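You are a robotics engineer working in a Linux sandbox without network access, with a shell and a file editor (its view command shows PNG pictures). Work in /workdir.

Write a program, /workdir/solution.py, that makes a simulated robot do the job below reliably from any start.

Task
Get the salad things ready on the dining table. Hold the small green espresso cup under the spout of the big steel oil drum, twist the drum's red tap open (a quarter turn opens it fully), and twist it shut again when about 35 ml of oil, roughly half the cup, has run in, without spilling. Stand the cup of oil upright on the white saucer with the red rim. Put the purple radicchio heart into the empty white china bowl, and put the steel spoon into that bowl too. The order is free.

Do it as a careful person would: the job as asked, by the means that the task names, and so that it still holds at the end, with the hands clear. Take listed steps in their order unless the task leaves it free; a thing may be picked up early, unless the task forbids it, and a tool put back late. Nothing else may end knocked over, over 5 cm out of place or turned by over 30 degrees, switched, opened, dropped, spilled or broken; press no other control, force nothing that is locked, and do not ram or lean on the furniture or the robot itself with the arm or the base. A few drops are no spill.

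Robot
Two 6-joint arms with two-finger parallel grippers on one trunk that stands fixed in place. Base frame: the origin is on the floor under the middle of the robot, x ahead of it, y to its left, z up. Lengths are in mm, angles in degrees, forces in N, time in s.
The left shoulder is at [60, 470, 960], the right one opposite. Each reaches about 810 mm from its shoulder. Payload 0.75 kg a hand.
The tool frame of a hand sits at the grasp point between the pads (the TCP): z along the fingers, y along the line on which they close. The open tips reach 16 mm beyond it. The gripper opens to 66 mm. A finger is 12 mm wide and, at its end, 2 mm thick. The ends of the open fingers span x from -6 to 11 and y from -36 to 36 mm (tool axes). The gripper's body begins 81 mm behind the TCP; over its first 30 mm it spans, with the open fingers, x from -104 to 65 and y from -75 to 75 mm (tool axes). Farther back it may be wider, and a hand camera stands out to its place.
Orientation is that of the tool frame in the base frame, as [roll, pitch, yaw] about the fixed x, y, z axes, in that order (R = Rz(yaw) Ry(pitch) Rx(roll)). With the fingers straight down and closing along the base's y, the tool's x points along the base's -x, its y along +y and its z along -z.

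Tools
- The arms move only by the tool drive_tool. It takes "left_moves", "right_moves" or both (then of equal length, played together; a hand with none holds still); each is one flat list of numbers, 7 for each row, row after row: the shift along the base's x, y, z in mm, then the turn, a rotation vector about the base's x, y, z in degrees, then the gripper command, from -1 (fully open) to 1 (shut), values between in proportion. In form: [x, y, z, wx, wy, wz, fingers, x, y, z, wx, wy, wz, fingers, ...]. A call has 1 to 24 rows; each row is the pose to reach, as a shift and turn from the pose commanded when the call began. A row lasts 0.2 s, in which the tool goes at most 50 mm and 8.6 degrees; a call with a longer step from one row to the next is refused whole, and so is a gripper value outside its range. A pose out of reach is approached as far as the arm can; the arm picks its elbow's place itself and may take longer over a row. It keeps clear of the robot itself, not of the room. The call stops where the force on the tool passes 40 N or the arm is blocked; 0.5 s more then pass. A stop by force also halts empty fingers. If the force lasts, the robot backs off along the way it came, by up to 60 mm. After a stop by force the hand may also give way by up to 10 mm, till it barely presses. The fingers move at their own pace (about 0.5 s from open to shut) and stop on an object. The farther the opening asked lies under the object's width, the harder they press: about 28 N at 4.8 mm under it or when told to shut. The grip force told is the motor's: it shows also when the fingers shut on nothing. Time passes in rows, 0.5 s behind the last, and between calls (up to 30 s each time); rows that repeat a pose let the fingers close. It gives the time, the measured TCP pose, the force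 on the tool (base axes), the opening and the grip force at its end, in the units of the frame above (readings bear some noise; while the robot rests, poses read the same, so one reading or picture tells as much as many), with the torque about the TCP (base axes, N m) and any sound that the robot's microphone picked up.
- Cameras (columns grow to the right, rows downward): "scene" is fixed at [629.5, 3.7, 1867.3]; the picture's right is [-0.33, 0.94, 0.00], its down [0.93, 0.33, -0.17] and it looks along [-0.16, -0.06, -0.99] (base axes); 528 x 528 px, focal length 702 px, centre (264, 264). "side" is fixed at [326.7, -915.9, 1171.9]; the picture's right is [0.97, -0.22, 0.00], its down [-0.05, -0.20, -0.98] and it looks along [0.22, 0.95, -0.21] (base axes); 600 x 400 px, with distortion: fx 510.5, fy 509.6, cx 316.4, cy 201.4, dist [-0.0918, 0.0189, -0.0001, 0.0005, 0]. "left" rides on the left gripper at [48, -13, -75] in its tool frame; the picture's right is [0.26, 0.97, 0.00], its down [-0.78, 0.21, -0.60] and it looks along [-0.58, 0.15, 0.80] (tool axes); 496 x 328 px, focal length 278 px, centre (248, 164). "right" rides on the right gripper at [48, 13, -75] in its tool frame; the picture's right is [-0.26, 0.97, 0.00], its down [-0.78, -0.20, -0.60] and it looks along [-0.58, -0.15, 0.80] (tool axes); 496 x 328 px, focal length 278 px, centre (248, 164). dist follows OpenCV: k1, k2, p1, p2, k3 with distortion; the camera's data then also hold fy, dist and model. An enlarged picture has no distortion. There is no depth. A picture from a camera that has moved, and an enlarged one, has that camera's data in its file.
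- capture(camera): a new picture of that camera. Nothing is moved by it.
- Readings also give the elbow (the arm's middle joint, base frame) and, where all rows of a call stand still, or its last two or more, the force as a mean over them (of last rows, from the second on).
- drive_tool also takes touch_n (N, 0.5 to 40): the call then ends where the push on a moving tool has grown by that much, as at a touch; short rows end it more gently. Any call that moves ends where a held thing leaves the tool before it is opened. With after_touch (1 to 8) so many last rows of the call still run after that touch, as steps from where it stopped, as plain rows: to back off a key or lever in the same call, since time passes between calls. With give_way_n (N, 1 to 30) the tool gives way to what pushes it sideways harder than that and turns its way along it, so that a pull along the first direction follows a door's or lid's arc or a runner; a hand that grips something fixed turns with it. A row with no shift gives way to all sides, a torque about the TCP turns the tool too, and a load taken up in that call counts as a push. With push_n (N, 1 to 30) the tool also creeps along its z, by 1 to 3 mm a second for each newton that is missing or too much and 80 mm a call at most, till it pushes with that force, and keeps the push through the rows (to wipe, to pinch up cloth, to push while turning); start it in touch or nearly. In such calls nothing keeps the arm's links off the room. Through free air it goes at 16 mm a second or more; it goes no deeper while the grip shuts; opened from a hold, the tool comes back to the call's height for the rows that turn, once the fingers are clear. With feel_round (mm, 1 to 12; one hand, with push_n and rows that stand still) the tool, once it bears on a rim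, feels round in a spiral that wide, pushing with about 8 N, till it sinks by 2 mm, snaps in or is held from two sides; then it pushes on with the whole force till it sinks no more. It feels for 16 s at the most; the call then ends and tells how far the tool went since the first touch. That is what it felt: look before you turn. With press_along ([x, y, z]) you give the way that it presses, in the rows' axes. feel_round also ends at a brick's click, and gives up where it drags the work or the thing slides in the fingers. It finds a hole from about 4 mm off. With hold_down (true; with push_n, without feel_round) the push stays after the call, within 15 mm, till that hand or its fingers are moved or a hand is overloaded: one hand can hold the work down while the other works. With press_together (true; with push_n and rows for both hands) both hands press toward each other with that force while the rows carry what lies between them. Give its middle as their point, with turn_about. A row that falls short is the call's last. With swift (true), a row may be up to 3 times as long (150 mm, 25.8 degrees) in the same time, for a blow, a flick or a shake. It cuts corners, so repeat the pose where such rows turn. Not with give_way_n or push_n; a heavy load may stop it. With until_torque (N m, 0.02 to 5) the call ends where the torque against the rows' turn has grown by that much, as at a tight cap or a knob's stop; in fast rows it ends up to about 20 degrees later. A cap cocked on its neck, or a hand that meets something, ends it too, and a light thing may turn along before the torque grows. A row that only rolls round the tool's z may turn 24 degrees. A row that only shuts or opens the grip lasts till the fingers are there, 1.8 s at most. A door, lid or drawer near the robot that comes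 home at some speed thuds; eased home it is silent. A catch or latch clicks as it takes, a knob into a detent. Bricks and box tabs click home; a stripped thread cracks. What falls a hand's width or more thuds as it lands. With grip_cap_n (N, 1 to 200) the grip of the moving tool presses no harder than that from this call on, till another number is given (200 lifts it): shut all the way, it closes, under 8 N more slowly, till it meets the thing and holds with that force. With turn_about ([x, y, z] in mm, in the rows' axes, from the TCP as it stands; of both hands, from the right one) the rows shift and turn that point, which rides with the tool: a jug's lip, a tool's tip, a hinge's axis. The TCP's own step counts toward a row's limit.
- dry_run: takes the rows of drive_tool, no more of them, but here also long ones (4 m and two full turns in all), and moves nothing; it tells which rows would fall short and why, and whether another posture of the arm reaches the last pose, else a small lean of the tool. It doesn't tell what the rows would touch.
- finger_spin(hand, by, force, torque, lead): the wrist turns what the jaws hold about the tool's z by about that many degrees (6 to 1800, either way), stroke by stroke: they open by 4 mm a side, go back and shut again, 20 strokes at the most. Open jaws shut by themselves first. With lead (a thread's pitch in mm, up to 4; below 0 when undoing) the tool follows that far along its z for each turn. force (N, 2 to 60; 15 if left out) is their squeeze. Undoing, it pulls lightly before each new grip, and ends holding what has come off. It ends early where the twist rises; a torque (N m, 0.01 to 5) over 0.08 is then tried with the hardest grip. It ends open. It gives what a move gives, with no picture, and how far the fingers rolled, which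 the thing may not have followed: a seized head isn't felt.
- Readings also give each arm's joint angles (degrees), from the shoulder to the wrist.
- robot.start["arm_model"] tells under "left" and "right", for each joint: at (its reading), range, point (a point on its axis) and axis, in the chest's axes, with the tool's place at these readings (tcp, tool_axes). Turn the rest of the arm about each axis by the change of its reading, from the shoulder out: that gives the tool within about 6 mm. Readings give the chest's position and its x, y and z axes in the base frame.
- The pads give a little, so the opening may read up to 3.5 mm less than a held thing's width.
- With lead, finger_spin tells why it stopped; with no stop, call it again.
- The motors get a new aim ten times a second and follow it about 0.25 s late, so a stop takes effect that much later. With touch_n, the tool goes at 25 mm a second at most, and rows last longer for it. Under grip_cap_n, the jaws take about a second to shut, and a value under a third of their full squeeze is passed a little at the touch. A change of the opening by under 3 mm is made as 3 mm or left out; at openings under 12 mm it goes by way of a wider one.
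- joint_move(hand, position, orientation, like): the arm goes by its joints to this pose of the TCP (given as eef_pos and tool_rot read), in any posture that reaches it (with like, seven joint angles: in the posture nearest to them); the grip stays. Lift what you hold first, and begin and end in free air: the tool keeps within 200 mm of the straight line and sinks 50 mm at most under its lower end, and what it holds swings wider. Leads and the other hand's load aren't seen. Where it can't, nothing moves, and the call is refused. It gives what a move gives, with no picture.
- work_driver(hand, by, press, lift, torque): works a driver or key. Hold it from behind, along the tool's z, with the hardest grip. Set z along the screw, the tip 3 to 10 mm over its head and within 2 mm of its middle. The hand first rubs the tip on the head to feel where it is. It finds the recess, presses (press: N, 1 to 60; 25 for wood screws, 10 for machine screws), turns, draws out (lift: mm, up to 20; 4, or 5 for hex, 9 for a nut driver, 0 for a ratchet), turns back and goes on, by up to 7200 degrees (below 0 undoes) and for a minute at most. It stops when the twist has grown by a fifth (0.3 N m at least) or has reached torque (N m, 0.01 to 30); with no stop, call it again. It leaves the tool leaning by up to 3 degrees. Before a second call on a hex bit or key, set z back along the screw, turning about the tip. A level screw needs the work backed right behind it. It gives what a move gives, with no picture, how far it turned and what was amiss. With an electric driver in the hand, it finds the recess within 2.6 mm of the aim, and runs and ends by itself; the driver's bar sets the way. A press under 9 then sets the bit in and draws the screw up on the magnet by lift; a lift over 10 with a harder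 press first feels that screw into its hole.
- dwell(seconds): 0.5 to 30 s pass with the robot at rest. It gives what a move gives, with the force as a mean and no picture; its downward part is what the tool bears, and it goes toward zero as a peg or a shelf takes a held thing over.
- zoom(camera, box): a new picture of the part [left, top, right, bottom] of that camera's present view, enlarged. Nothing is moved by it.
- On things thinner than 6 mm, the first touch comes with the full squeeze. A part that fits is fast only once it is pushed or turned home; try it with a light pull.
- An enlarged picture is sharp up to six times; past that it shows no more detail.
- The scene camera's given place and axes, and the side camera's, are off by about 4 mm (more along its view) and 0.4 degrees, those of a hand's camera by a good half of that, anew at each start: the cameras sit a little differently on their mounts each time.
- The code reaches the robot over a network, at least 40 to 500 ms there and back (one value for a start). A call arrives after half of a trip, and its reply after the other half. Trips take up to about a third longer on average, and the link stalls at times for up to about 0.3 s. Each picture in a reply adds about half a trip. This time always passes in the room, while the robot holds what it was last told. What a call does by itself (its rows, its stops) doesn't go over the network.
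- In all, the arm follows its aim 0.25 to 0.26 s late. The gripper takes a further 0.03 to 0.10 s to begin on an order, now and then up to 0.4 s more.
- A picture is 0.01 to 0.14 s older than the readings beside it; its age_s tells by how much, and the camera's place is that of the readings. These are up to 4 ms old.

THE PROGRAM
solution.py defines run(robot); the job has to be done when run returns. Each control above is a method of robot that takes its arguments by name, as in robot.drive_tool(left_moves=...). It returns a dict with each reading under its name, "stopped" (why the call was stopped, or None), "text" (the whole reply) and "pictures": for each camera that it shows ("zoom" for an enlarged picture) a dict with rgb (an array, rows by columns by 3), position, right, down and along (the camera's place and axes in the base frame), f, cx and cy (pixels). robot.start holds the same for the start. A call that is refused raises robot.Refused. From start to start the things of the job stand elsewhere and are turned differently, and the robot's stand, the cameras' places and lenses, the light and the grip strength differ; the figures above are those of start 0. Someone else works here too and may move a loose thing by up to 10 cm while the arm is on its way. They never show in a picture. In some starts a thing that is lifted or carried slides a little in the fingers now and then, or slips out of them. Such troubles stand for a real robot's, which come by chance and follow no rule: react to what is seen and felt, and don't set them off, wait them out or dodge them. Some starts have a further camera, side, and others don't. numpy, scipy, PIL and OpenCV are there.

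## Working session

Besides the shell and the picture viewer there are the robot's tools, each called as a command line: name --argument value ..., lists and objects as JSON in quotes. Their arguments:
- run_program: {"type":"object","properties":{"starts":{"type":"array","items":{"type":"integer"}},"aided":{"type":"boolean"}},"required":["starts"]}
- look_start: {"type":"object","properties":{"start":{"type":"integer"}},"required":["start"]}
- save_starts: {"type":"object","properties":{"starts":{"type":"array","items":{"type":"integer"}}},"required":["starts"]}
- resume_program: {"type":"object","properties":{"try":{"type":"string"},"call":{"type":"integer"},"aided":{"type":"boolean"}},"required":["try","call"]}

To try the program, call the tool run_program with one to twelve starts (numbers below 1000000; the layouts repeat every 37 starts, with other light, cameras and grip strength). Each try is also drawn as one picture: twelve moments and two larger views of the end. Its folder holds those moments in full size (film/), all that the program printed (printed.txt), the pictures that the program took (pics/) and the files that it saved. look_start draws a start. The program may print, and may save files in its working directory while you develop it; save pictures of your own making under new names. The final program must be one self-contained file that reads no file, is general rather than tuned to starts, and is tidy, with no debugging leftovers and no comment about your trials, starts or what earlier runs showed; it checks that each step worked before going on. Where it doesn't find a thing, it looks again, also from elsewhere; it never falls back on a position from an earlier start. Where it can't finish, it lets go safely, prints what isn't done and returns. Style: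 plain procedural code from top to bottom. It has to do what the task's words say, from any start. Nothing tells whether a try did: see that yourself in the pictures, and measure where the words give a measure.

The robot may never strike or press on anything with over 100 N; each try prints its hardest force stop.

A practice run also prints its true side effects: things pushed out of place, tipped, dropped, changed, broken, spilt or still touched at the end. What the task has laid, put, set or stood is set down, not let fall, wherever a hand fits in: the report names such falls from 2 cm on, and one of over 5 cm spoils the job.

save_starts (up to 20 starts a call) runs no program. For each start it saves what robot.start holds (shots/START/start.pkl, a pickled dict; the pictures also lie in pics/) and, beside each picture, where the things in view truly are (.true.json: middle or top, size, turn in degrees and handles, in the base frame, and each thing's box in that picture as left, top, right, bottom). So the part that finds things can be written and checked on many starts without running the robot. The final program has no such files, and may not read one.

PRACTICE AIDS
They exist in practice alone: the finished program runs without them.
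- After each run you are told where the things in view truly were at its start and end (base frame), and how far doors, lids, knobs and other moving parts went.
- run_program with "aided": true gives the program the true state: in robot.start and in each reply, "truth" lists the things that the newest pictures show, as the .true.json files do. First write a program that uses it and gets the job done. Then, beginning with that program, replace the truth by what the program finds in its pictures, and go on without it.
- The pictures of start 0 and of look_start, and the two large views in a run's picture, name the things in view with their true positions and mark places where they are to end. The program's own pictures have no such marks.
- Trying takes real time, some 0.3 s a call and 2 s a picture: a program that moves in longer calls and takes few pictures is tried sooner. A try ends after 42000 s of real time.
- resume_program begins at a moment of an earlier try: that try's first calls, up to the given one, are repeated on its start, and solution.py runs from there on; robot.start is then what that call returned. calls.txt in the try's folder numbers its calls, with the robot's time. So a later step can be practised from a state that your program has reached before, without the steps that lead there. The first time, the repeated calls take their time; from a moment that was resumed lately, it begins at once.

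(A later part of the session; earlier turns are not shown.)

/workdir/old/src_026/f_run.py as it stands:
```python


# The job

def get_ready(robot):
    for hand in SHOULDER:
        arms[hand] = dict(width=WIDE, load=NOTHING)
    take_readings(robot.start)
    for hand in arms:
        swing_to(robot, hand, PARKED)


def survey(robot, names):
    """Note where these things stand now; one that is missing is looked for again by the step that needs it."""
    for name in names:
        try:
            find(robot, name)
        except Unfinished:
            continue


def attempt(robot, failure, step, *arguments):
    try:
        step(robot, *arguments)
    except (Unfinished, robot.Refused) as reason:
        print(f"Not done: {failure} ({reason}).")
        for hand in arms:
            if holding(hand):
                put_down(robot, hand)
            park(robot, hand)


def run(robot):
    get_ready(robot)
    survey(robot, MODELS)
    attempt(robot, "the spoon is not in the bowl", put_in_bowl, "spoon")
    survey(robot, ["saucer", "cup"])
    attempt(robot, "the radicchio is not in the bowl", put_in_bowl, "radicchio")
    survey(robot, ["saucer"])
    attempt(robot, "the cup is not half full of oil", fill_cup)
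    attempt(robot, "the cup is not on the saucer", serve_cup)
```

```bash
cd /workdir; cat src/e_oil.py src/f_run.py
```

```text
# The cup

CUP_DIP, TURNING_DIP = 30.0, 60.0
SKEWS = np.arange(-46.0, 47.0, 2.0)
UNDER_SPOUT = np.array([4.0, -8.0, -88.0])
SLIDE = 40.0


def cup_grasp(centre, skew=0.0, dip=CUP_DIP):
    """The left hand on a cup, pointing away from its shoulder or skewed from that."""
    heading = heading_of(centre - SHOULDER["left"]) + skew
    return centre + 14 * UP - 2 * level(heading), tool_axes(heading, dip)


def skew_costs(centre, skip=(), dip=CUP_DIP):
    tcp, axes = cup_grasp(centre, SKEWS, dip)
    crowd = sum(crowding(spread(hand_points(WIDE), tcp - back * axes[..., 2], axes), skip) for back in (0, 50))
    return crowd + strain("left", tcp, axes) + 0.05 * SKEWS ** 2


def take_cup(robot, tcp, axes):
    goal = close_in(robot, "left", "cup", tcp, axes, [(-8, 60), (-3, 28)])
    return goal and move(robot, "left", *goal, step=8.0, free=False) and grip(robot, "left", "cup", tcp, axes)


def turn_cup(robot, centre, skews):
    """Take the cup from above, where its handle is less in the way, and turn it on the spot."""
    if take_cup(robot, *cup_grasp(centre, skews[0], TURNING_DIP)) and lift_cup(robot, 10.0):
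        move(robot, "left", *as_read("left", *cup_grasp(centre + 10 * UP, skews[-1], TURNING_DIP)), step=10.0)
    put_down(robot, "left")


def pick_cup(robot):
    """Take the cup from the side, with its handle ahead of the fingers or between them."""
    find(robot, "lever")
    for turns_left in (2, 1, 0):
        find(robot, "cup")
        cup = things["cup"]
        off = np.abs(wrap(cup[3] - heading_of(cup[:3] - SHOULDER["left"]) - SKEWS))
        plain, steep = (skew_costs(cup[:3], ["cup"], dip) for dip in (CUP_DIP, TURNING_DIP))
        costs = plain + 3 * np.maximum(np.minimum(off - 42, 154 - off), 0) ** 2
        if costs.min() < max(plain.min() + 500, steep.min()) or not turns_left:
            break
        turn_cup(robot, cup[:3], SKEWS[steep <= steep.min() + 70])
    clear_of_spout = length(cup[:2] - things["lever"][:2]) > 36
    return take_cup(robot, *cup_grasp(cup[:3], SKEWS[costs.argmin()])) and (clear_of_spout or slide_cup(robot, -SLIDE))


def upright_at(q, tcp, cup_axis):
    """Joint angles near q, with its twist of the forearm, that hold the cup upright at a point."""
    def misses(change):
        at, axes = arm_pose("left", q + change * [1, 1, 0, 1, 0, 1, 1])
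        return np.r_[at - tcp, 100 * (axes @ cup_axis)[:2], 0.15 * change]

    return q + least_squares(misses, np.zeros(7), max_nfev=8).x * [1, 1, 0, 1, 0, 1, 1]


def move_cup(robot, centre, skew=0.0):
    """Carry the cup to a place, in a line that bulges out round the tap as far as it must."""
    arm = arms["left"]
    grasp = cup_grasp(centre, skew)
    tcp, axes = as_read("left", *grasp)
    change = arm_joints("left", *grasp) - arm["joints"]
    t = eased(int(max(length(tcp - arm["tcp"]) / 8, np.abs(change).max() / 4)) + 2)
    guesses = arm["joints"] + t * change
    points = np.vstack([hand_points(arm["gap"]), arm["load"]])
    lines = [arm["tcp"] + t * (tcp - arm["tcp"]) + np.sin(np.pi * t) * bulge * level(things["lever"][3])
             for bulge in (0, 30, 60, 90)]
    crowd = [crowding(spread(points, tcps - arm["bias"][0], arm_pose("left", guesses)[1]), room=8.0).max() for tcps in lines]
    tcps = lines[np.argmin(np.add(crowd, [0, 20, 30, 40]))]
    return follow(robot, "left", [upright_at(q, at, axes[2]) for q, at in zip(guesses, tcps)]) and holding("left")


def lift_cup(robot, by):
    return move(robot, "left", pose("left")[0] + by * UP, step=8.0) and holding("left")


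def slide_cup(robot, by):
    return abs(swivel(robot, "left", arms["left"]["joints"], by * eased(9)[:, 0]) - by) < 7 and holding("left")


def hover_cup(robot):
    """Feel for the table and hold the cup just off it, wherever it has slid in the fingers."""
    tcp, axes = pose("left")
    touched = touch_down(robot, "left", 24.0)
    height = pose("left")[0][2] + 3.5
    move(robot, "left", np.r_[tcp[:2], height], axes, step=6.0, free=False)
    trim_height(robot, "left", height)
    return touched and holding("left")


def cup_is_off(robot, point, by):
    """Whether the scene camera, unless drum and hands block its view, shows the cup far from a point of the tap's frame."""
    under = placed(UNDER_SPOUT + 3 * UP, things["lever"])
    picture = look(robot, "scene", under, 75.0)
    if sample(picture["seen"], project(picture, under + CUP_MOUTH)).mean() < 0.5:
        return False
    cup, quality = find_on_table(picture, "cup", under, 20.0, 1.0)
    return quality < 0.3 or length((local(cup[:3], things["lever"]) - point)[:2]) > by


def stand_beside_spout(robot):
    """Standing the cup there sets it upright; it is located, unless the hand hides it, and gripped at the right height."""
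    under = placed(UNDER_SPOUT, things["lever"])
    beside = under - 58 * level(heading_of(under - SHOULDER["left"]))
    if not (lift_cup(robot, 30.0) and move_cup(robot, beside + 30 * UP) and touch_down(robot, "left", 54.0)
            and holding("left")):
        return False
    set_fingers(robot, "left", WIDE)
    arms["left"]["load"] = NOTHING
    tcp, height = pose("left")[0], as_read("left", *cup_grasp(beside))[0][2]
    if abs(tcp[2] - height) > 5:
        move(robot, "left", np.r_[tcp[:2], height], step=6.0)
    cup = from_above(robot, "cup", beside, 0.38)
    things["cup"] = upright(beside) if cup is None else cup
    return grip(robot, "left", "cup", *cup_grasp(things["cup"][:3]))


def hold_under_spout(robot):
    """The spout is barely higher than the cup, so the cup is slid in from the front, just off the table."""
    out = placed(UNDER_SPOUT, things["lever"]) - SHOULDER["left"]
    front = SHOULDER["left"] + turn(-np.degrees(SLIDE / length(out[:2])) * UP) @ out
    height = pose("left")[0][2]
    if not (lift_cup(robot, 10.0) and move_cup(robot, front + 8 * UP) and hover_cup(robot)
            and abs(pose("left")[0][2] - height - 3) < 8):
        return False
    if slide_cup(robot, SLIDE) and not cup_is_off(robot, UNDER_SPOUT, 9.0):
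        return True
    slide_cup(robot, -SLIDE)
    return False


# The tap

OIL_ML, MOST_AT_ONCE, USUAL_FLOW = 35.0, 15.0, 8.5
FORK, FORK_OPEN = 26.0, 38.0
OPEN_ANGLE = 36.0
FEEL, PRESS = 15.0, 19.0
WATCH = np.array([135.0, 95.0, 122.0])
CUP_INSIDE = np.array([[-22.0, 13.5], [-10.4, 22.0], [7.0, 23.9], [25.0, 24.9]])

oil = dict(ml=0.0, seconds=0.0, lever=None)


def fork_pose(lever, slant, offset=(0.0, 0.0, 0.0)):
    """The right hand, camera on top, with its fingertips astride the lever or at an offset in the lever's frame."""
    skew, dip = slant
    axes = tool_axes(lever[3] + 180 + skew, dip, 180.0)
    tips = np.stack([36 - 0.22 * skew, -0.15 * skew, 0 * skew - 3], -1) + offset
    return placed(tips, lever) - 16 * axes[..., 2], axes


def fork_slant():
    """Skew and dip keep the right hand off the left one and its wrist bent; as much of them as the reach allows."""
    lever = things["lever"]
    least = np.clip(wrap(heading_of(lever[:3] - SHOULDER["right"]) - lever[3] + 180) + 7, 0, 17)

    def cost(skew, dip):
        return strain("right", *fork_pose(lever, (skew, dip), (-10, 0, 8))) - 10 * skew - 8 * dip

    return best_of(cost, [(least, 18), (15, 30)])[0]


def watch_pose(lever, slant):
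    """The right hand with its camera looking past the lever at the cup's far wall."""
    axes = tool_axes(lever[3] + 200 + slant[0] / 3, min(slant[1], 25.0), 180.0)
    return placed(WATCH, lever) - axes @ [48, 13, -75], axes


def unturned(lever):
    """A sighting of the lever with its known yaw, anchored where the fingers meet it."""
    yaw = things["lever"][3]
    return upright(placed([33, 0, 0], lever) - 33 * level(yaw), yaw)


def feel_lever(robot, slant):
    """The lever's place as the right arm reads it: seen from two places, and its top felt with the fingertips."""
    seen = things["lever"]
    for offset, reach in (((20, 25, 45), 35.0), ((0, 0, 34), 15.0)):
        move(robot, "right", *fork_pose(unturned(seen), slant, offset), step=12.0, width=54.0)
        picture = look(robot, "right")
        seen, quality = find_near(picture, MODELS["lever"], unturned(seen), reach)
        if quality < 0.55:
            return None
    move(robot, "right", *fork_pose(unturned(seen), slant, (0, 0, 34)), step=12.0)
    touched = set_fingers(robot, "right", 6.0, grip_cap_n=30.0) < 9 and touch_down(robot, "right", 42.0)
    tcp, axes = pose("right")
    guess = upright([*seen[:2], (tcp + axes @ [-6.5, 0, 16])[2] - 6], seen[3])
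    lever = unturned(fit(picture, MODELS["lever"], seen, guess, [10, 10, 0.1, 10, 1, 1])[0])
    move(robot, "right", tcp + 14 * UP, step=8.0, free=False)
    move(robot, "right", *fork_pose(lever, slant, (36, 6, 28)), step=12.0, width=FORK_OPEN)
    return lever if touched else None


def straddle(robot, lever, slant, out=0.0, aside=0.0):
    """Come in along the lever, a finger on either side of it, to an offset in its frame; false if the hand is off."""
    for offset in ((36, aside + 6, 0), (out, aside, 0)):
        tcp, axes = fork_pose(lever, slant, offset)
        move(robot, "right", tcp, axes, step=10.0, width=FORK_OPEN)
        trim_height(robot, "right", tcp[2])
        if np.any(np.abs((pose("right")[0] - tcp) @ axes_of(lever)) > [7.0, 7.0, 4.5]):
            return False
    return True


def press_shut(robot, q, stop, extra):
    """Push the lever against its stop, which is expected at a sideways offset from q; gives the offset reached."""
    return swivel(robot, "right", q, [stop - 3, stop + extra / 2] + [stop + extra] * 2, FORK)


def withdraw(robot, lever, slant):
    swivel(robot, "right", arms["right"]["joints"], [-4.0] * 3, FORK_OPEN)
    move(robot, "right", *fork_pose(lever, slant, (36, 6, 0)), step=10.0)
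    move(robot, "right", *watch_pose(lever, slant), step=15.0, width=WIDE)


def twist_tap(robot, lever, slant, rows):
    """Feel the stop, then swing the lever open, hold it for so many rows and swing it shut, all in one call."""
    if not straddle(robot, lever, slant):
        return False
    q = arms["right"]["joints"]
    stop = press_shut(robot, q, 4.0, FEEL)
    if not -8.0 < stop < FEEL - 2:
        return False
    tcp, axes = pose("right")
    arm = local(tcp + 16 * axes[:, 2], lever)[0] + 0.22 * slant[0]
    stroke = arm * np.tan(np.radians(OPEN_ANGLE)) + FORK - 8
    swing = np.r_[-4, -0.6 * stroke, [-stroke] * (rows + 1), -0.5 * stroke, 2, PRESS, PRESS]
    if swivel(robot, "right", q, stop + swing) < stop:
        press_shut(robot, q, stop, PRESS + 6)
    return True


def lever_angle(robot, lever):
    """How far the lever stands open, as seen from above or else from the right hand; any creep of the drum is noted."""
    seen = from_above(robot, "lever", things["lever"])
    if seen is None:
        seen, quality = find_near(look(robot, "right"), MODELS["lever"], lever, 25.0)
        return wrap(seen[3] - lever[3]) if quality > 0.8 else OPEN_ANGLE / 2
    lever[:2] += seen[:2] - things["lever"][:2]
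    things["lever"][:2] = seen[:2]
    return wrap(seen[3] - things["lever"][3])


def make_sure_shut(robot, slant):
    """Push harder at the lever's end while it looks open; what hard pushes leave of its angle is the camera's error."""
    lever = oil["lever"]
    for extra, tolerance in ((4, 2.0), (8, 3.5), (14, 5.0), (20, 8.0), (26, 8.0)):
        withdraw(robot, lever, slant)
        angle = lever_angle(robot, lever)
        if angle < tolerance:
            return
        aside = 44 * np.sin(np.radians(angle))
        straddle(robot, lever, slant, 8 - angle / 3, aside)
        press_shut(robot, arms["right"]["joints"], aside + 4, PRESS + extra)
    raise Unfinished("the tap could not be shut")


def oil_in(picture, cup):
    """Millilitres in the cup, from the line, level or slanted, at which its far wall turns from white to olive."""
    heights, around = np.arange(-20.0, 22.0, 0.25), np.arange(-70.0, 71.0, 2.0)
    eye = local(picture["position"], cup)
    z = heights[:, None, None] + np.outer(np.arange(-8, 9), np.sin(np.radians(around)))
    wall = np.interp(z, *CUP_INSIDE.T)[..., None] * level(heading_of(-eye) + around) + z[..., None] * UP
    at_rim = wall + (eye - wall) * (25.3 - wall[..., 2:]) / (eye[2] - wall[..., 2:])
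    visible = length(at_rim[..., :2]) < 23
    visible = visible[6:] & visible[:-6]
    blue = np.log(sample(cv2.GaussianBlur(picture["rgb"][..., 2], (0, 0), 1.0), project(picture, placed(wall, cup))) + 10)
    score = (np.sum(np.tanh(2.5 * (blue[6:] - blue[:-6])).clip(-0.2) * visible, 2) / np.maximum(visible.sum(2), 30)).max(1)
    if score.max() < 0.5:
        return 0.0
    return float(np.pi * np.sum(np.interp(heights[:score.argmax() + 3], *CUP_INSIDE.T) ** 2) * 0.25 / 1000 + 3.5)


def rim_in(picture, cup):
    """The cup's pose by its rim. The fit starts from too near, as an outline that is too small sticks inside the cup."""
    cup = search(picture, CUP_RIM, [upright(cup + 19 * unit(picture["position"] - cup))], 35.0, 1.2)
    for grain in (0.5, 0.3):
        cup, quality = fit(picture, CUP_RIM, cup, upright(cup[:3]), [5, 5, 5, 0.1, 6, 6], grain)
    return cup, quality


def measure_oil(robot, lever):
    """Read the level with the right hand's camera, from other places too if the cup is unclear or the oil seems gone."""
    under = placed(UNDER_SPOUT + 8 * UP, lever)
    for looks_left in (3, 2, 1, 0):
        picture = look(robot, "right", under + 20 * UP, 50.0, look(robot, "right"))
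        cup, quality = rim_in(picture, under)
        ml = oil_in(picture, cup)
        if quality > 0.4 and ml > oil["ml"] - 3 and (ml or looks_left < 2):
            return ml
        move(robot, "right", pose("right")[0] + 12 * level(lever[3] + 90) + 8 * UP, step=12.0)
    raise Unfinished("the oil's level could not be seen")


def draw_oil(robot, slant):
    """Let the oil in by brisk turns of the tap, each timed by what the earlier ones brought."""
    lever, flow = None, USUAL_FLOW
    for _ in range(10):
        if oil["ml"] > OIL_ML - 2.5 or oil["seconds"] > 9.0 or not holding("left") or cup_is_off(robot, 0.0, 18.0):
            return
        if lever is None:
            lever = feel_lever(robot, slant)
            continue
        if oil["seconds"]:
            flow = max(oil["ml"] / oil["seconds"], USUAL_FLOW / 2)
        rows = int(np.clip(round(min(OIL_ML - oil["ml"], MOST_AT_ONCE) / flow / 0.2) - 1, 1, 16))
        oil["lever"] = lever
        twisted = twist_tap(robot, lever, slant, rows)
        make_sure_shut(robot, slant)
        if twisted:
            oil["seconds"] += 0.2 * (rows + 1)
            oil["ml"] = measure_oil(robot, lever)
        else:
            lever = None


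def work_tap(robot, work):
    """Bring the right hand to the tap for some work; then take it away again, and a held cup from under the spout."""
    slant = fork_slant()
    ready = arm_joints("right", *fork_pose(things["lever"], slant, (40, 40, 60)))
    try:
        if travel(robot, "right", np.r_[PARKED[:4], ready[4:]]) and travel(robot, "right", ready):
            work(robot, slant)
    finally:
        back_away(robot, "right", 90.0)
        park(robot, "right")
        if holding("left"):
            hover_cup(robot)
            slide_cup(robot, -SLIDE)


def bring_under_spout(robot):
    for _ in range(3):
        if holding("left") and stand_beside_spout(robot) and hold_under_spout(robot):
            return True
    return False


def fill_cup(robot):
    for _ in range(5):
        if pick_cup(robot) and bring_under_spout(robot):
            work_tap(robot, draw_oil)
        if oil["ml"] > OIL_ML - 5:
            return
        put_down(robot, "left")
    raise Unfinished(f"about {oil['ml']:.0f} ml ran in")


def carry_cup(robot, centre):
    return move_cup(robot, centre, SKEWS[skew_costs(centre - 24 * UP).argmin()])


def centre_over_saucer(robot):
    """Carry the cup over the saucer and centre it there by what the scene camera shows of both.

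    A saucer that has been moved may lie hidden under the hand, so it is looked for from where the cup came.
    """
    arm = arms["left"]
    start = arm["tcp"] - arm["bias"][0] - 14 * UP
    for _ in range(7):
        over = things["saucer"][:3] + 45 * UP
        if not carry_cup(robot, over):
            return
        if has_stayed(robot, "saucer"):
            cup = from_above(robot, "cup", over)
            if cup is None or length(cup[:2] - over[:2]) < 5:
                return
            arm["bias"][0][:2] = (arm["tcp"] - cup_grasp(cup[:3])[0])[:2]
        elif not (carry_cup(robot, start) and survey(robot, ["saucer"])):
            return


def stands_on_saucer(robot):
    find(robot, "saucer")
    return (seen_from_above(robot, "cup", things["saucer"][:3] + 21 * UP)
            and length(things["cup"][:2] - things["saucer"][:2]) < 14)


def serve_cup(robot):
    for _ in range(4):
        if survey(robot, ["saucer"]) and (holding("left") or pick_cup(robot)) and lift_cup(robot, 28.0):
            centre_over_saucer(robot)
        put_down(robot, "left")
        if stands_on_saucer(robot):
            return
    raise Unfinished("it could not be held")


def check_tap(robot):
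    """The tap has to be shut still when all else is done."""
    if "lever" in things and oil["lever"] is not None and lever_angle(robot, oil["lever"]) > 8:
        work_tap(robot, make_sure_shut)


# The job

def get_ready(robot):
    for hand in SHOULDER:
        arms[hand] = dict(width=WIDE, load=NOTHING, sag=USUAL_SAG, bias=(np.zeros(3), np.eye(3)))
    take_readings(robot.start)
    for hand, arm in arms.items():
        arm["aim"] = arm["joints"] - arm["sag"]
        swing_to(robot, hand, PARKED)
        park(robot, hand)


def attempt(robot, failure, step, *arguments):
    try:
        step(robot, *arguments)
    except (Unfinished, robot.Refused) as reason:
        print(f"Not done: {failure} ({reason}).")
        for hand in arms:
            if len(arms[hand]["load"]):
                put_down(robot, hand)
            park(robot, hand)


def run(robot):
    get_ready(robot)
    survey(robot, MODELS)
    attempt(robot, "the spoon is not in the bowl", put_in_bowl, "spoon")
    survey(robot, ["saucer", "cup"])
    attempt(robot, "the radicchio is not in the bowl", put_in_bowl, "radicchio")
    survey(robot, ["saucer"])
    attempt(robot, "the cup is not half full of oil", fill_cup)
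    attempt(robot, "the cup is not on the saucer", serve_cup)
    attempt(robot, "the tap is open", check_tap)
```

```bash
cd /workdir; cat src/b_vision.py src/c_plan.py
```

```text
# Seeing

def solid_of(profile):
    return np.vstack([ring(radius, z) for radius, z in profile])


def rounded_box(xs, half_width, half_height):
    return np.vstack([grid((xs[0] + a, xs[1] - a), (b - half_width, half_width - b), (c - half_height, half_height - c))
                      for a, b, c in 1.5 * (1 - np.eye(3))])


CUP_BODY = solid_of([(16.5, -26), (24.3, -10.4), (26.2, 7), (27.4, 24.5), (26.3, 26)])
CUP_MOUTH = ring(24.8, 25.3)
RADICCHIO_RADII = np.array([37.0, 29.5, 27.0])
RADICCHIO = solid_of([(np.cos(a), np.sin(a)) for a in np.linspace(-1.5, 1.5, 13)]) * RADICCHIO_RADII
SPOON_HEAD = ring(1, 0) * [31.5, 19.5, 0] + [63, 0, 5]
SPOON_HANDLE = np.array([[x, side * half, z] for side in (-1, 1)
                         for x, half, z in ((-94, 2, -7), (-88, 6, -6), (-26, 4.5, -1), (26, 2.7, 6))])
LEVER = rounded_box((-6, 53), 6, 6)
DRUM = np.vstack([grid((-330, -60), (-135, 135), (-114, -64)), ring(131, 235) - [193, 0, 0]])

# For each thing: the height of its origin, the shade that sets it off, the yaws to try, the share of its outline
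# that must be seen, how far its yaw and tilt may be fitted, and its convex parts. A part's sign says whether it has
# more or less of that shade than what is around it.
MODELS = {
    "lever": dict(z=TABLE + 114, shade="red", yaws=range(140, 310, 6), sure=0.8, loose=(10, 1), parts=[(LEVER, 1)]),
    "bowl": dict(z=TABLE + 74, shade="light", yaws=[0], sure=0.6, loose=(0.1, 3), slack=2.0,
                 parts=[(ring(95, 0), 1), (ring(100, 0), -1)]),
    "saucer": dict(z=TABLE + 13, shade="red", yaws=[0], sure=0.6, loose=(0.1, 3),
                   parts=[(ring(55.5, 0), 1), (ring(51, 0), -1)]),
    "radicchio": dict(z=TABLE + 26, shade="purple", yaws=range(0, 180, 20), sure=0.7, loose=(1, 0.1), slack=2.0,
                      parts=[(RADICCHIO, 1)]),
    "cup": dict(z=TABLE + 26, shade="green", yaws=[0], sure=0.6, loose=(0.1, 4), parts=[(CUP_BODY, 1), (CUP_MOUTH, -1)]),
    "spoon": dict(z=TABLE + 9, shade="any", yaws=range(0, 360, 3), sure=0.72, loose=(10, 0.1),
                  parts=[(SPOON_HEAD, 1), (SPOON_HANDLE, 1)]),
}
CLOSE_UPS = dict(MODELS, spoon=dict(MODELS["spoon"], sure=0.55),
                 cup=dict(MODELS["cup"], shade="flat green", sure=0.75, parts=[(CUP_BODY, 1)]))
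CUP_RIM = dict(shade="green", loose=(0.1, 6), slack=0.7, parts=[(CUP_MOUTH, -1), (ring(27.6, 24.8), 1)])


def project(picture, points):
    d = points - picture["position"]
    depth = np.maximum(d @ picture["along"], 1.0)
    return (picture["cx"] + 1j * picture["cy"]) + picture["f"] * (d @ picture["right"] + 1j * (d @ picture["down"])) / depth


def sample(image, pixels):
    """An image's values at pixels, which are given as column + 1j * row."""
    at = (pixels - 0.5 - 0.5j).reshape(len(pixels), -1).astype(np.complex64)
    return cv2.remap(image.astype(np.float32), at.real, at.imag, cv2.INTER_LINEAR).reshape(pixels.shape + image.shape[2:])


def hull_of(pixels):
    return cv2.convexHull(np.c_[pixels.real, pixels.imag].astype(np.float32), returnPoints=False)[:, 0]


def behind(picture, points, margin=0.0):
    """The pixels that a convex body covers; the margin is an angle in radians."""
    pixels = project(picture, points)
    corners = pixels[hull_of(pixels)]
    free = np.ones(picture["rgb"].shape[:2], np.uint8)
    cv2.fillConvexPoly(free, np.clip(np.c_[corners.real, corners.imag], -9999, 9999).astype(np.int32), 0)
    return cv2.distanceTransform(free, cv2.DIST_L2, 3) <= margin * picture["f"]


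def facing(picture, centre, radius, grain, along=None):
    """The picture redrawn around a point, at grain mm a pixel, looking at that point or along a given direction."""
    along = unit(centre - picture["position"]) if along is None else along
    right = unit(picture["right"] - along * (picture["right"] @ along))
    size = int(2 * radius / grain)
    view = dict(position=picture["position"], along=along, right=right, down=np.cross(along, right),
                f=(centre - picture["position"]) @ along / grain, cx=0.0, cy=0.0)
    middle = size * (0.5 + 0.5j) - project(view, centre)
    view.update(cx=middle.real, cy=middle.imag)
    rows, columns = np.mgrid[:size, :size] + 0.5
    rays = along * view["f"] + (columns - view["cx"])[..., None] * right + (rows - view["cy"])[..., None] * view["down"]
    source = project(picture, picture["position"] + rays)
    blur = max(0.5 * picture["f"] / view["f"], 0.4)
    view["rgb"] = sample(cv2.GaussianBlur(picture["rgb"].astype(np.float32), (0, 0), blur), source)
    view["seen"] = cv2.erode(sample(picture["seen"], source), np.ones((5, 5))) > 0.99
    return view


def redness(rgb):
    """Well above zero for red, well below for green, near zero for wood, cloth, china and steel."""
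    return (rgb @ [1.0, -2.0, 1.0]) / (cv2.GaussianBlur(rgb.sum(-1), (0, 0), 6.0) + 30.0)


def purpleness(rgb):
    return np.clip(np.minimum(rgb @ [1.0, -1.0, 0.0], rgb @ [0.5, -2.5, 2.0]) / (rgb.sum(-1) + 60.0), 0.0, 0.07) * 12


def edges(view, shade, blur):
    """Edge strength, up to 1, and direction as complex numbers; for any shade the direction is doubled."""
    rgb = view["rgb"]
    red = redness(rgb)
    layers = {"red": 6 * red, "green": 9 * np.maximum(-red, -0.02), "flat green": 9 * np.clip(-red, -0.02, 0.15),
              "purple": purpleness(rgb), "light": 2 * np.log(rgb.mean(-1) + 20), "any": np.log(rgb + 20)}[shade]
    down, right = np.gradient(np.atleast_3d(cv2.GaussianBlur(layers, (0, 0), blur)), axis=(0, 1))
    slope = (right + 1j * down) * blur / 0.12
    slope = (slope ** 2).sum(-1) if shade == "any" else slope[..., 0] * np.abs(slope[..., 0])
    return view["seen"] * slope / (np.abs(slope) + 1)


def contour(view, model, x, count=60):
    """Points of the model's outline in its own frame, with their normals in the picture and the edges they expect."""
    points, normals, signs = [], [], []
    for part, sign in model["parts"]:
        corners = part[hull_of(project(view, placed(part, x)))]
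        corners = np.vstack([corners, corners[:1]])
        sides = np.diff(project(view, placed(corners, x)))
        run = np.r_[0, np.cumsum(np.abs(sides))]
        at = (np.arange(count) + 0.5) * run[-1] / count
        points.append(np.stack([np.interp(at, run, column) for column in corners.T], -1))
        normals.append(np.exp(1j * np.angle(-1j * sides))[np.searchsorted(run, at) - 1])
        signs.append(np.full(count, -sign))
    normals = np.concatenate(normals)
    return np.vstack(points), normals, normals ** 2 if model["shade"] == "any" else normals * np.concatenate(signs)


def size_of(model):
    return max(length(part).max() for part, _ in model["parts"])


def search(picture, model, guesses, reach, grain, along=None):
    """Slide the outline of each guessed pose across the picture by up to reach; the pose that fits best."""
    view = facing(picture, guesses[0][:3], reach + size_of(model) + 10, grain, along)
    field = edges(view, model["shade"], 1.0).astype(np.complex64)
    half = int(1.2 * size_of(model) / grain) + 2
    rows, columns = np.indices(field.shape)
    best = (-1.0, guesses[0])
    for x in guesses:
        points, _, expected = contour(view, model, x)
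        origin = project(view, x[:3])
        offsets = project(view, placed(points, x)) - origin
        kernel = np.zeros((2 * half + 1,) * 2, np.complex64)
        cells = half - np.round([offsets.imag, offsets.real]).astype(int).clip(-half, half)
        np.add.at(kernel, tuple(cells), expected.conj())
        shifts = (columns + 1j * rows + 0.5 + 0.5j - origin) * ((x[:3] - view["position"]) @ view["along"]) / view["f"]
        scores = np.where(np.abs(shifts) <= reach, fftconvolve(field, kernel, "same").real / len(points), -1)
        shift = shifts.flat[scores.argmax()]
        if scores.max() > best[0]:
            best = (scores.max(), np.r_[x[:3] + shift.real * view["right"] + shift.imag * view["down"], x[3:]])
    return best[1]


def fit(picture, model, x, guess, doubt, grain=0.5):
    """Draw the outline onto the nearest edges; gives the pose and the share of the outline that edges confirm."""
    view = facing(picture, x[:3], size_of(model) + 15, grain)
    field = edges(view, model["shade"], 1.4)
    slack = model.get("slack", 1.0)
    for reach in (4.0, 2.5, 1.5, 1.2):
        points, normals, expected = contour(view, model, x)
        offsets = np.arange(-reach * slack, reach * slack + 0.01, 0.1) / grain
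        pixels = project(view, placed(points, x))[:, None] + offsets * normals[:, None]
        found = sample(np.dstack([field.real, field.imag]), pixels) @ [1, 1j]
        strength = (found * expected.conj()[:, None]).real
        weights = np.maximum(strength / (1.001 - np.abs(found)), 0) ** 3 + 1e-9
        targets = (pixels * weights).sum(1) / weights.sum(1)
        clear = strength.max(1) > 0.25

        def residuals(trial):
            off = ((project(view, placed(points, trial)) - targets) / normals).real * grain / (0.3 * reach * slack)
            return np.r_[clear * np.sign(off) * np.sqrt(np.log1p(off ** 2)), (trial - guess) / doubt]

        x = least_squares(residuals, x, x_scale=doubt, max_nfev=12).x
    seen = sample(view["seen"], project(view, placed(points, x))) > 0.5
    return x, clear.sum() / max(seen.sum(), 0.45 * len(seen))


def find_on_table(picture, name, centre, reach, grain):
    """An upright thing near a point and at its height, in a picture from above; what no arm reaches is a lookalike."""
    model = MODELS[name]
    guesses = [upright(centre[:3], yaw) for yaw in model["yaws"]]
    x = search(picture, model, guesses, reach, grain, -UP)
    x, quality = fit(picture, model, x, x, [5, 5, 0.1, 10, 0.1, 0.1])
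    return x, quality * any(length(x[:2] - shoulder[:2]) < 860 for shoulder in SHOULDER.values())


def find_near(picture, model, guess, reach):
    """A thing that a hand camera sees near where it is expected; a shiny one shows no true size, so its height is kept."""
    yaw, tilt = model["loose"]
    shiny = model["shade"] == "any"
    turns = range(-3 * int(yaw / 3), int(yaw) + 1, 3)
    sight = unit(guess[:3] - picture["position"])
    depths = [0] if shiny else reach / 5 * np.array([0, -1, 1, -2, 2, -3, 3])
    guesses = [guess + np.r_[sight * depth, by, 0, 0] for depth in depths for by in turns]
    x = search(picture, model, guesses, reach, 1.2, -UP if shiny else None)
    return fit(picture, model, x, np.r_[x[:4], guess[4:]], [10, 10, 0.1 if shiny else 10, yaw, tilt, tilt])


def handle_yaw(picture, cup):
    yaws = np.arange(0.0, 360.0, 3.0)
    points = np.stack([cup[:3] + radius * level(yaws) + z * UP for radius, z in ((38, 18), (42, 16), (46, 12))])
    view = facing(picture, cup[:3], 60.0, 0.7)
    return yaws[sample(redness(view["rgb"]), project(view, points)).sum(0).argmin()]


def look(robot, camera, centre=None, radius=None, whole=None):
    """A new picture, or an enlarged one of a ball of space in a whole picture; what hands or drum cover is unseen."""
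    if centre is None:
        picture = robot.capture(camera=camera)["pictures"][camera]
    else:
        whole = whole or robot.start["pictures"][camera]
        rows, columns = whole["rgb"].shape[:2]
        half = min(whole["f"] * radius / ((centre - whole["position"]) @ whole["along"]), rows / 2, columns / 2)
        middle = project(whole, centre)
        middle = np.clip([middle.real, middle.imag], half, [columns - half, rows - half])
        picture = robot.zoom(camera=camera, box=np.r_[middle - half, middle + half].astype(int).tolist())["pictures"]["zoom"]
    picture = {key: np.asarray(picture[key]) for key in ("rgb", "position", "right", "down", "along", "f", "cx", "cy")}
    if camera == "scene":
        parts = [spread(part, arm["tcp"] - arm["bias"][0], arm["axes"])
                 for arm in arms.values() for part in hand_parts(arm["gap"])]
        parts += [placed(DRUM, things["lever"])] if "lever" in things else []
        covers = [behind(picture, part, 0.006) for part in parts if centre is None or part[:, 2].max() > centre[2]]
    else:
        covers = [behind(picture, spread(part, *pose(camera)), 0.03) for part in hand_parts(arms[camera]["gap"])[:2]]
    picture["seen"] = ~np.any(covers, 0)
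    return picture


def table_space():
    """Corners of the space over the table in front of the drum; until the tap is found, of all the arms can reach."""
    if "lever" in things:
        return placed(grid((-70, 310), (-250, 480), (-114, -60)), things["lever"])
    return grid((250, 900), (-350, 350), (TABLE, TABLE + 120))


def search_table(picture, name):
    """Places of a thing in a picture of the table, the likeliest first, each with its quality."""
    taken = [placed(DRUM if other == "lever" else MODELS[other]["parts"][0][0], things[other]) for other in things]
    seen = picture["seen"] & behind(picture, table_space())
    middle = np.r_[table_space().mean(0)[:2], MODELS[name]["z"]]
    for _ in range(3):
        seen &= ~np.any([behind(picture, points, 0.005) for points in taken], 0)
        x, quality = find_on_table(dict(picture, seen=seen), name, middle, 400.0, 1.6)
        taken = [placed(MODELS[name]["parts"][0][0], x)]
        yield x, quality


def from_above(robot, name, guess, sure=None):
    """A thing's pose, if the scene camera shows it near a guess."""
    size = size_of(MODELS[name])
    picture = look(robot, "scene", guess[:3], 1.7 * size + 10)
    x, quality = find_on_table(picture, name, guess, 0.7 * size, 1.0)
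    if quality < (sure or MODELS[name]["sure"]):
        return None
    return upright(x[:3], handle_yaw(picture, x) if name == "cup" else x[3])


def seen_from_above(robot, name, guess):
    x = from_above(robot, name, guess)
    if x is not None:
        things[name] = x
    return x is not None


def has_stayed(robot, name):
    """Whether a thing is still where it was. The hand may be hiding it, so only the first doubt counts."""
    if name in doubted:
        return True
    x = from_above(robot, name, things[name], 0.5)
    if x is None or length(x[:2] - things[name][:2]) > 8:
        doubted.add(name)
    return name not in doubted


# Planning

ROOMY = 20.0

# The hand behind its fingers, as ranges of x, y and z in the tool frame: rails, cameras and wrist.
HAND_BODY = [((-35, 32), (-74, 74), (-96, -88)), ((-22, 22), (-74, 74), (-88, -66)), ((44, 65), (-25, 25), (-94, -72)),
             ((-107, -57), (-23, 23), (-135, -95)), ((-30, 28), (-35, 35), (-220, -96))]

# Obstacles, as ranges of x, y and z and a corner radius in each thing's own frame. The tap's frame also holds
# what stands around it: pipe, spout, drum, block, fruit bowl and two chair backs.
BLOCKS = {
    "cup": [((-28, 28), (-28, 28), (-26, 26), 28), ((20, 50), (-5, 5), (-16, 21), 4)],
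    "saucer": [((-58, 58), (-58, 58), (-13, 2), 58)],
    "radicchio": [((-35, 35), (-28, 28), (-26, 24), 28)],
    "spoon": [((-94, 31), (-6, 6), (-9, 6), 5), ((31, 95), (-20, 20), (-9, 8), 19)],
    "bowl": [((-101, 101), (-101, 101), (-74, 4), 101)],
    "lever": [((-65, 53), (-8, 8), (-14, 6), 0), ((-65, 12), (-9, 9), (-32, -14), 0), ((-7, 7), (-7, 7), (-52, -32), 7),
              ((-325, -61), (-132, 132), (-114, 326), 132), ((-330, -58), (-136, 136), (-114, -63), 0),
              ((-325, 25), (180, 530), (-114, 106), 175), ((-380, 38), (-320, -262), (-900, -12), 0),
              ((322, 385), (190, 600), (-900, -30), 0)],
}
BOWL_WALL = [(0, -67), (40, -67), (62, -52), (72, -34), (80, -7), (100, 3)]


def hand_parts(width):
    """The hand as blocks of eight corners in the tool frame, the two fingers first."""
    tip, middle, root = (grid(xs, np.add(ys, width / 2), [z]) for xs, ys, z in
                         (((-7, 8), (0, 3), 16), ((-29, 27), (7, 24), -45), ((-22, 22), (7, 25), -66)))
    fingers = [np.vstack(ends) * [1, side, 1] for ends in ((tip, middle), (middle, root)) for side in (1, -1)]
    return fingers + [grid(*ranges) for ranges in HAND_BODY]


def hand_points(width):
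    points = []
    for corners in hand_parts(width):
        block = corners.reshape(2, 2, 2, 3)
        for _ in range(3):
            block = np.moveaxis(np.linspace(*block, int(length(block[1] - block[0]).max() / 22) + 2), 0, 2)
        points.append(block.reshape(-1, 3))
    return np.vstack(points)


def corner_distance(a, b):
    return np.sqrt(np.maximum(a, 0) ** 2 + np.maximum(b, 0) ** 2) + np.minimum(np.maximum(a, b), 0)


def distances_to(name, points):
    """Signed distances from points to each block of a thing."""
    p = np.moveaxis(local(points, things[name]), -1, 0).astype(np.float32, order="C")
    distances = []
    for *ranges, radius in BLOCKS[name]:
        x, y, z = (np.abs(at - (low + high) / 2) - (high - low) / 2 for at, (low, high) in zip(p, ranges))
        distances.append(corner_distance(corner_distance(x + radius, y + radius) - radius, z))
    if name == "bowl":
        out = np.hypot(p[0], p[1])
        over = [((p[2] - z0) * (r1 - r0) - (out - r0) * (z1 - z0)) / float(np.hypot(r1 - r0, z1 - z0))
                for (r0, z0), (r1, z1) in zip(BOWL_WALL, BOWL_WALL[1:])]
        distances = [np.max([distances[0], np.min(over[:-1], 0), over[-1]], 0)]
    return distances


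def clearances(points, skip=()):
    """How near a cloud of points comes to the table and to each obstacle."""
    distances = [d for name in things if name not in skip for d in distances_to(name, points)]
    return np.array([d.min(-1) for d in [points[..., 2] - TABLE, *distances]])


def crowding(points, skip=(), room=ROOMY):
    return np.sum(np.maximum(room - clearances(points, skip), 0) ** 2, 0)


def strain(hand, tcp, axes):
    """Zero for a pose well within the arm's reach; it rises steeply to about 700 at the limit, and on beyond it."""
    q = arm_joints(hand, tcp, axes)
    excess = np.maximum(6 - joint_room(q), 0) + length(arm_pose(hand, q)[0] - tcp) / 3
    return 6 * excess ** 2 + 0.4 * excess ** 4


def best_of(cost, bounds):
    found = differential_evolution(lambda x: cost(*x), bounds, strategy="randtobest1bin", popsize=20, maxiter=70, tol=0.0,
                                   recombination=0.9, seed=0, polish=False, vectorized=True, updating="deferred")
    return found.x, found.fun


def way_out(axes):
    """The direction in which a hand backs away: between straight up and back along its fingers."""
    return unit(UP - axes[..., 2])


def arc_to(hand, q, pace):
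    """A path by the joints that leans the arm back on the way to pass over things, even with a load that dangles."""
    arm = arms[hand]
    points = np.vstack([hand_points(arm["gap"]), arm["load"], np.outer(length(arm["load"]), UP)])
    t = eased(int(max(length(arm_pose(hand, q)[0] - arm["tcp"]) / 22, np.abs(q - arm["joints"]).max() / 4) / pace) + 4)
    for lean in range(0, 40, 5):
        path = arm["joints"] + t * (q - arm["joints"]) - np.sin(np.pi * t) * [0, lean, 0, 0, 0, 0, 0]
        room = clearances(spread(points, *arm_pose(hand, np.vstack([arm["joints"], path]))))
        if np.all(room.min(1) > np.minimum(room[:, [0, -1]].min(1) - 3, 30)):
            break
    return path


def travel(robot, hand, q):
    return persist(robot, hand, lambda pace: arc_to(hand, q, pace))


def park(robot, hand):
    if np.abs(arms[hand]["joints"] - PARKED).max() > 6:
        travel(robot, hand, PARKED)
        arms[hand]["sag"] = USUAL_SAG
        swing_to(robot, hand, PARKED)
```

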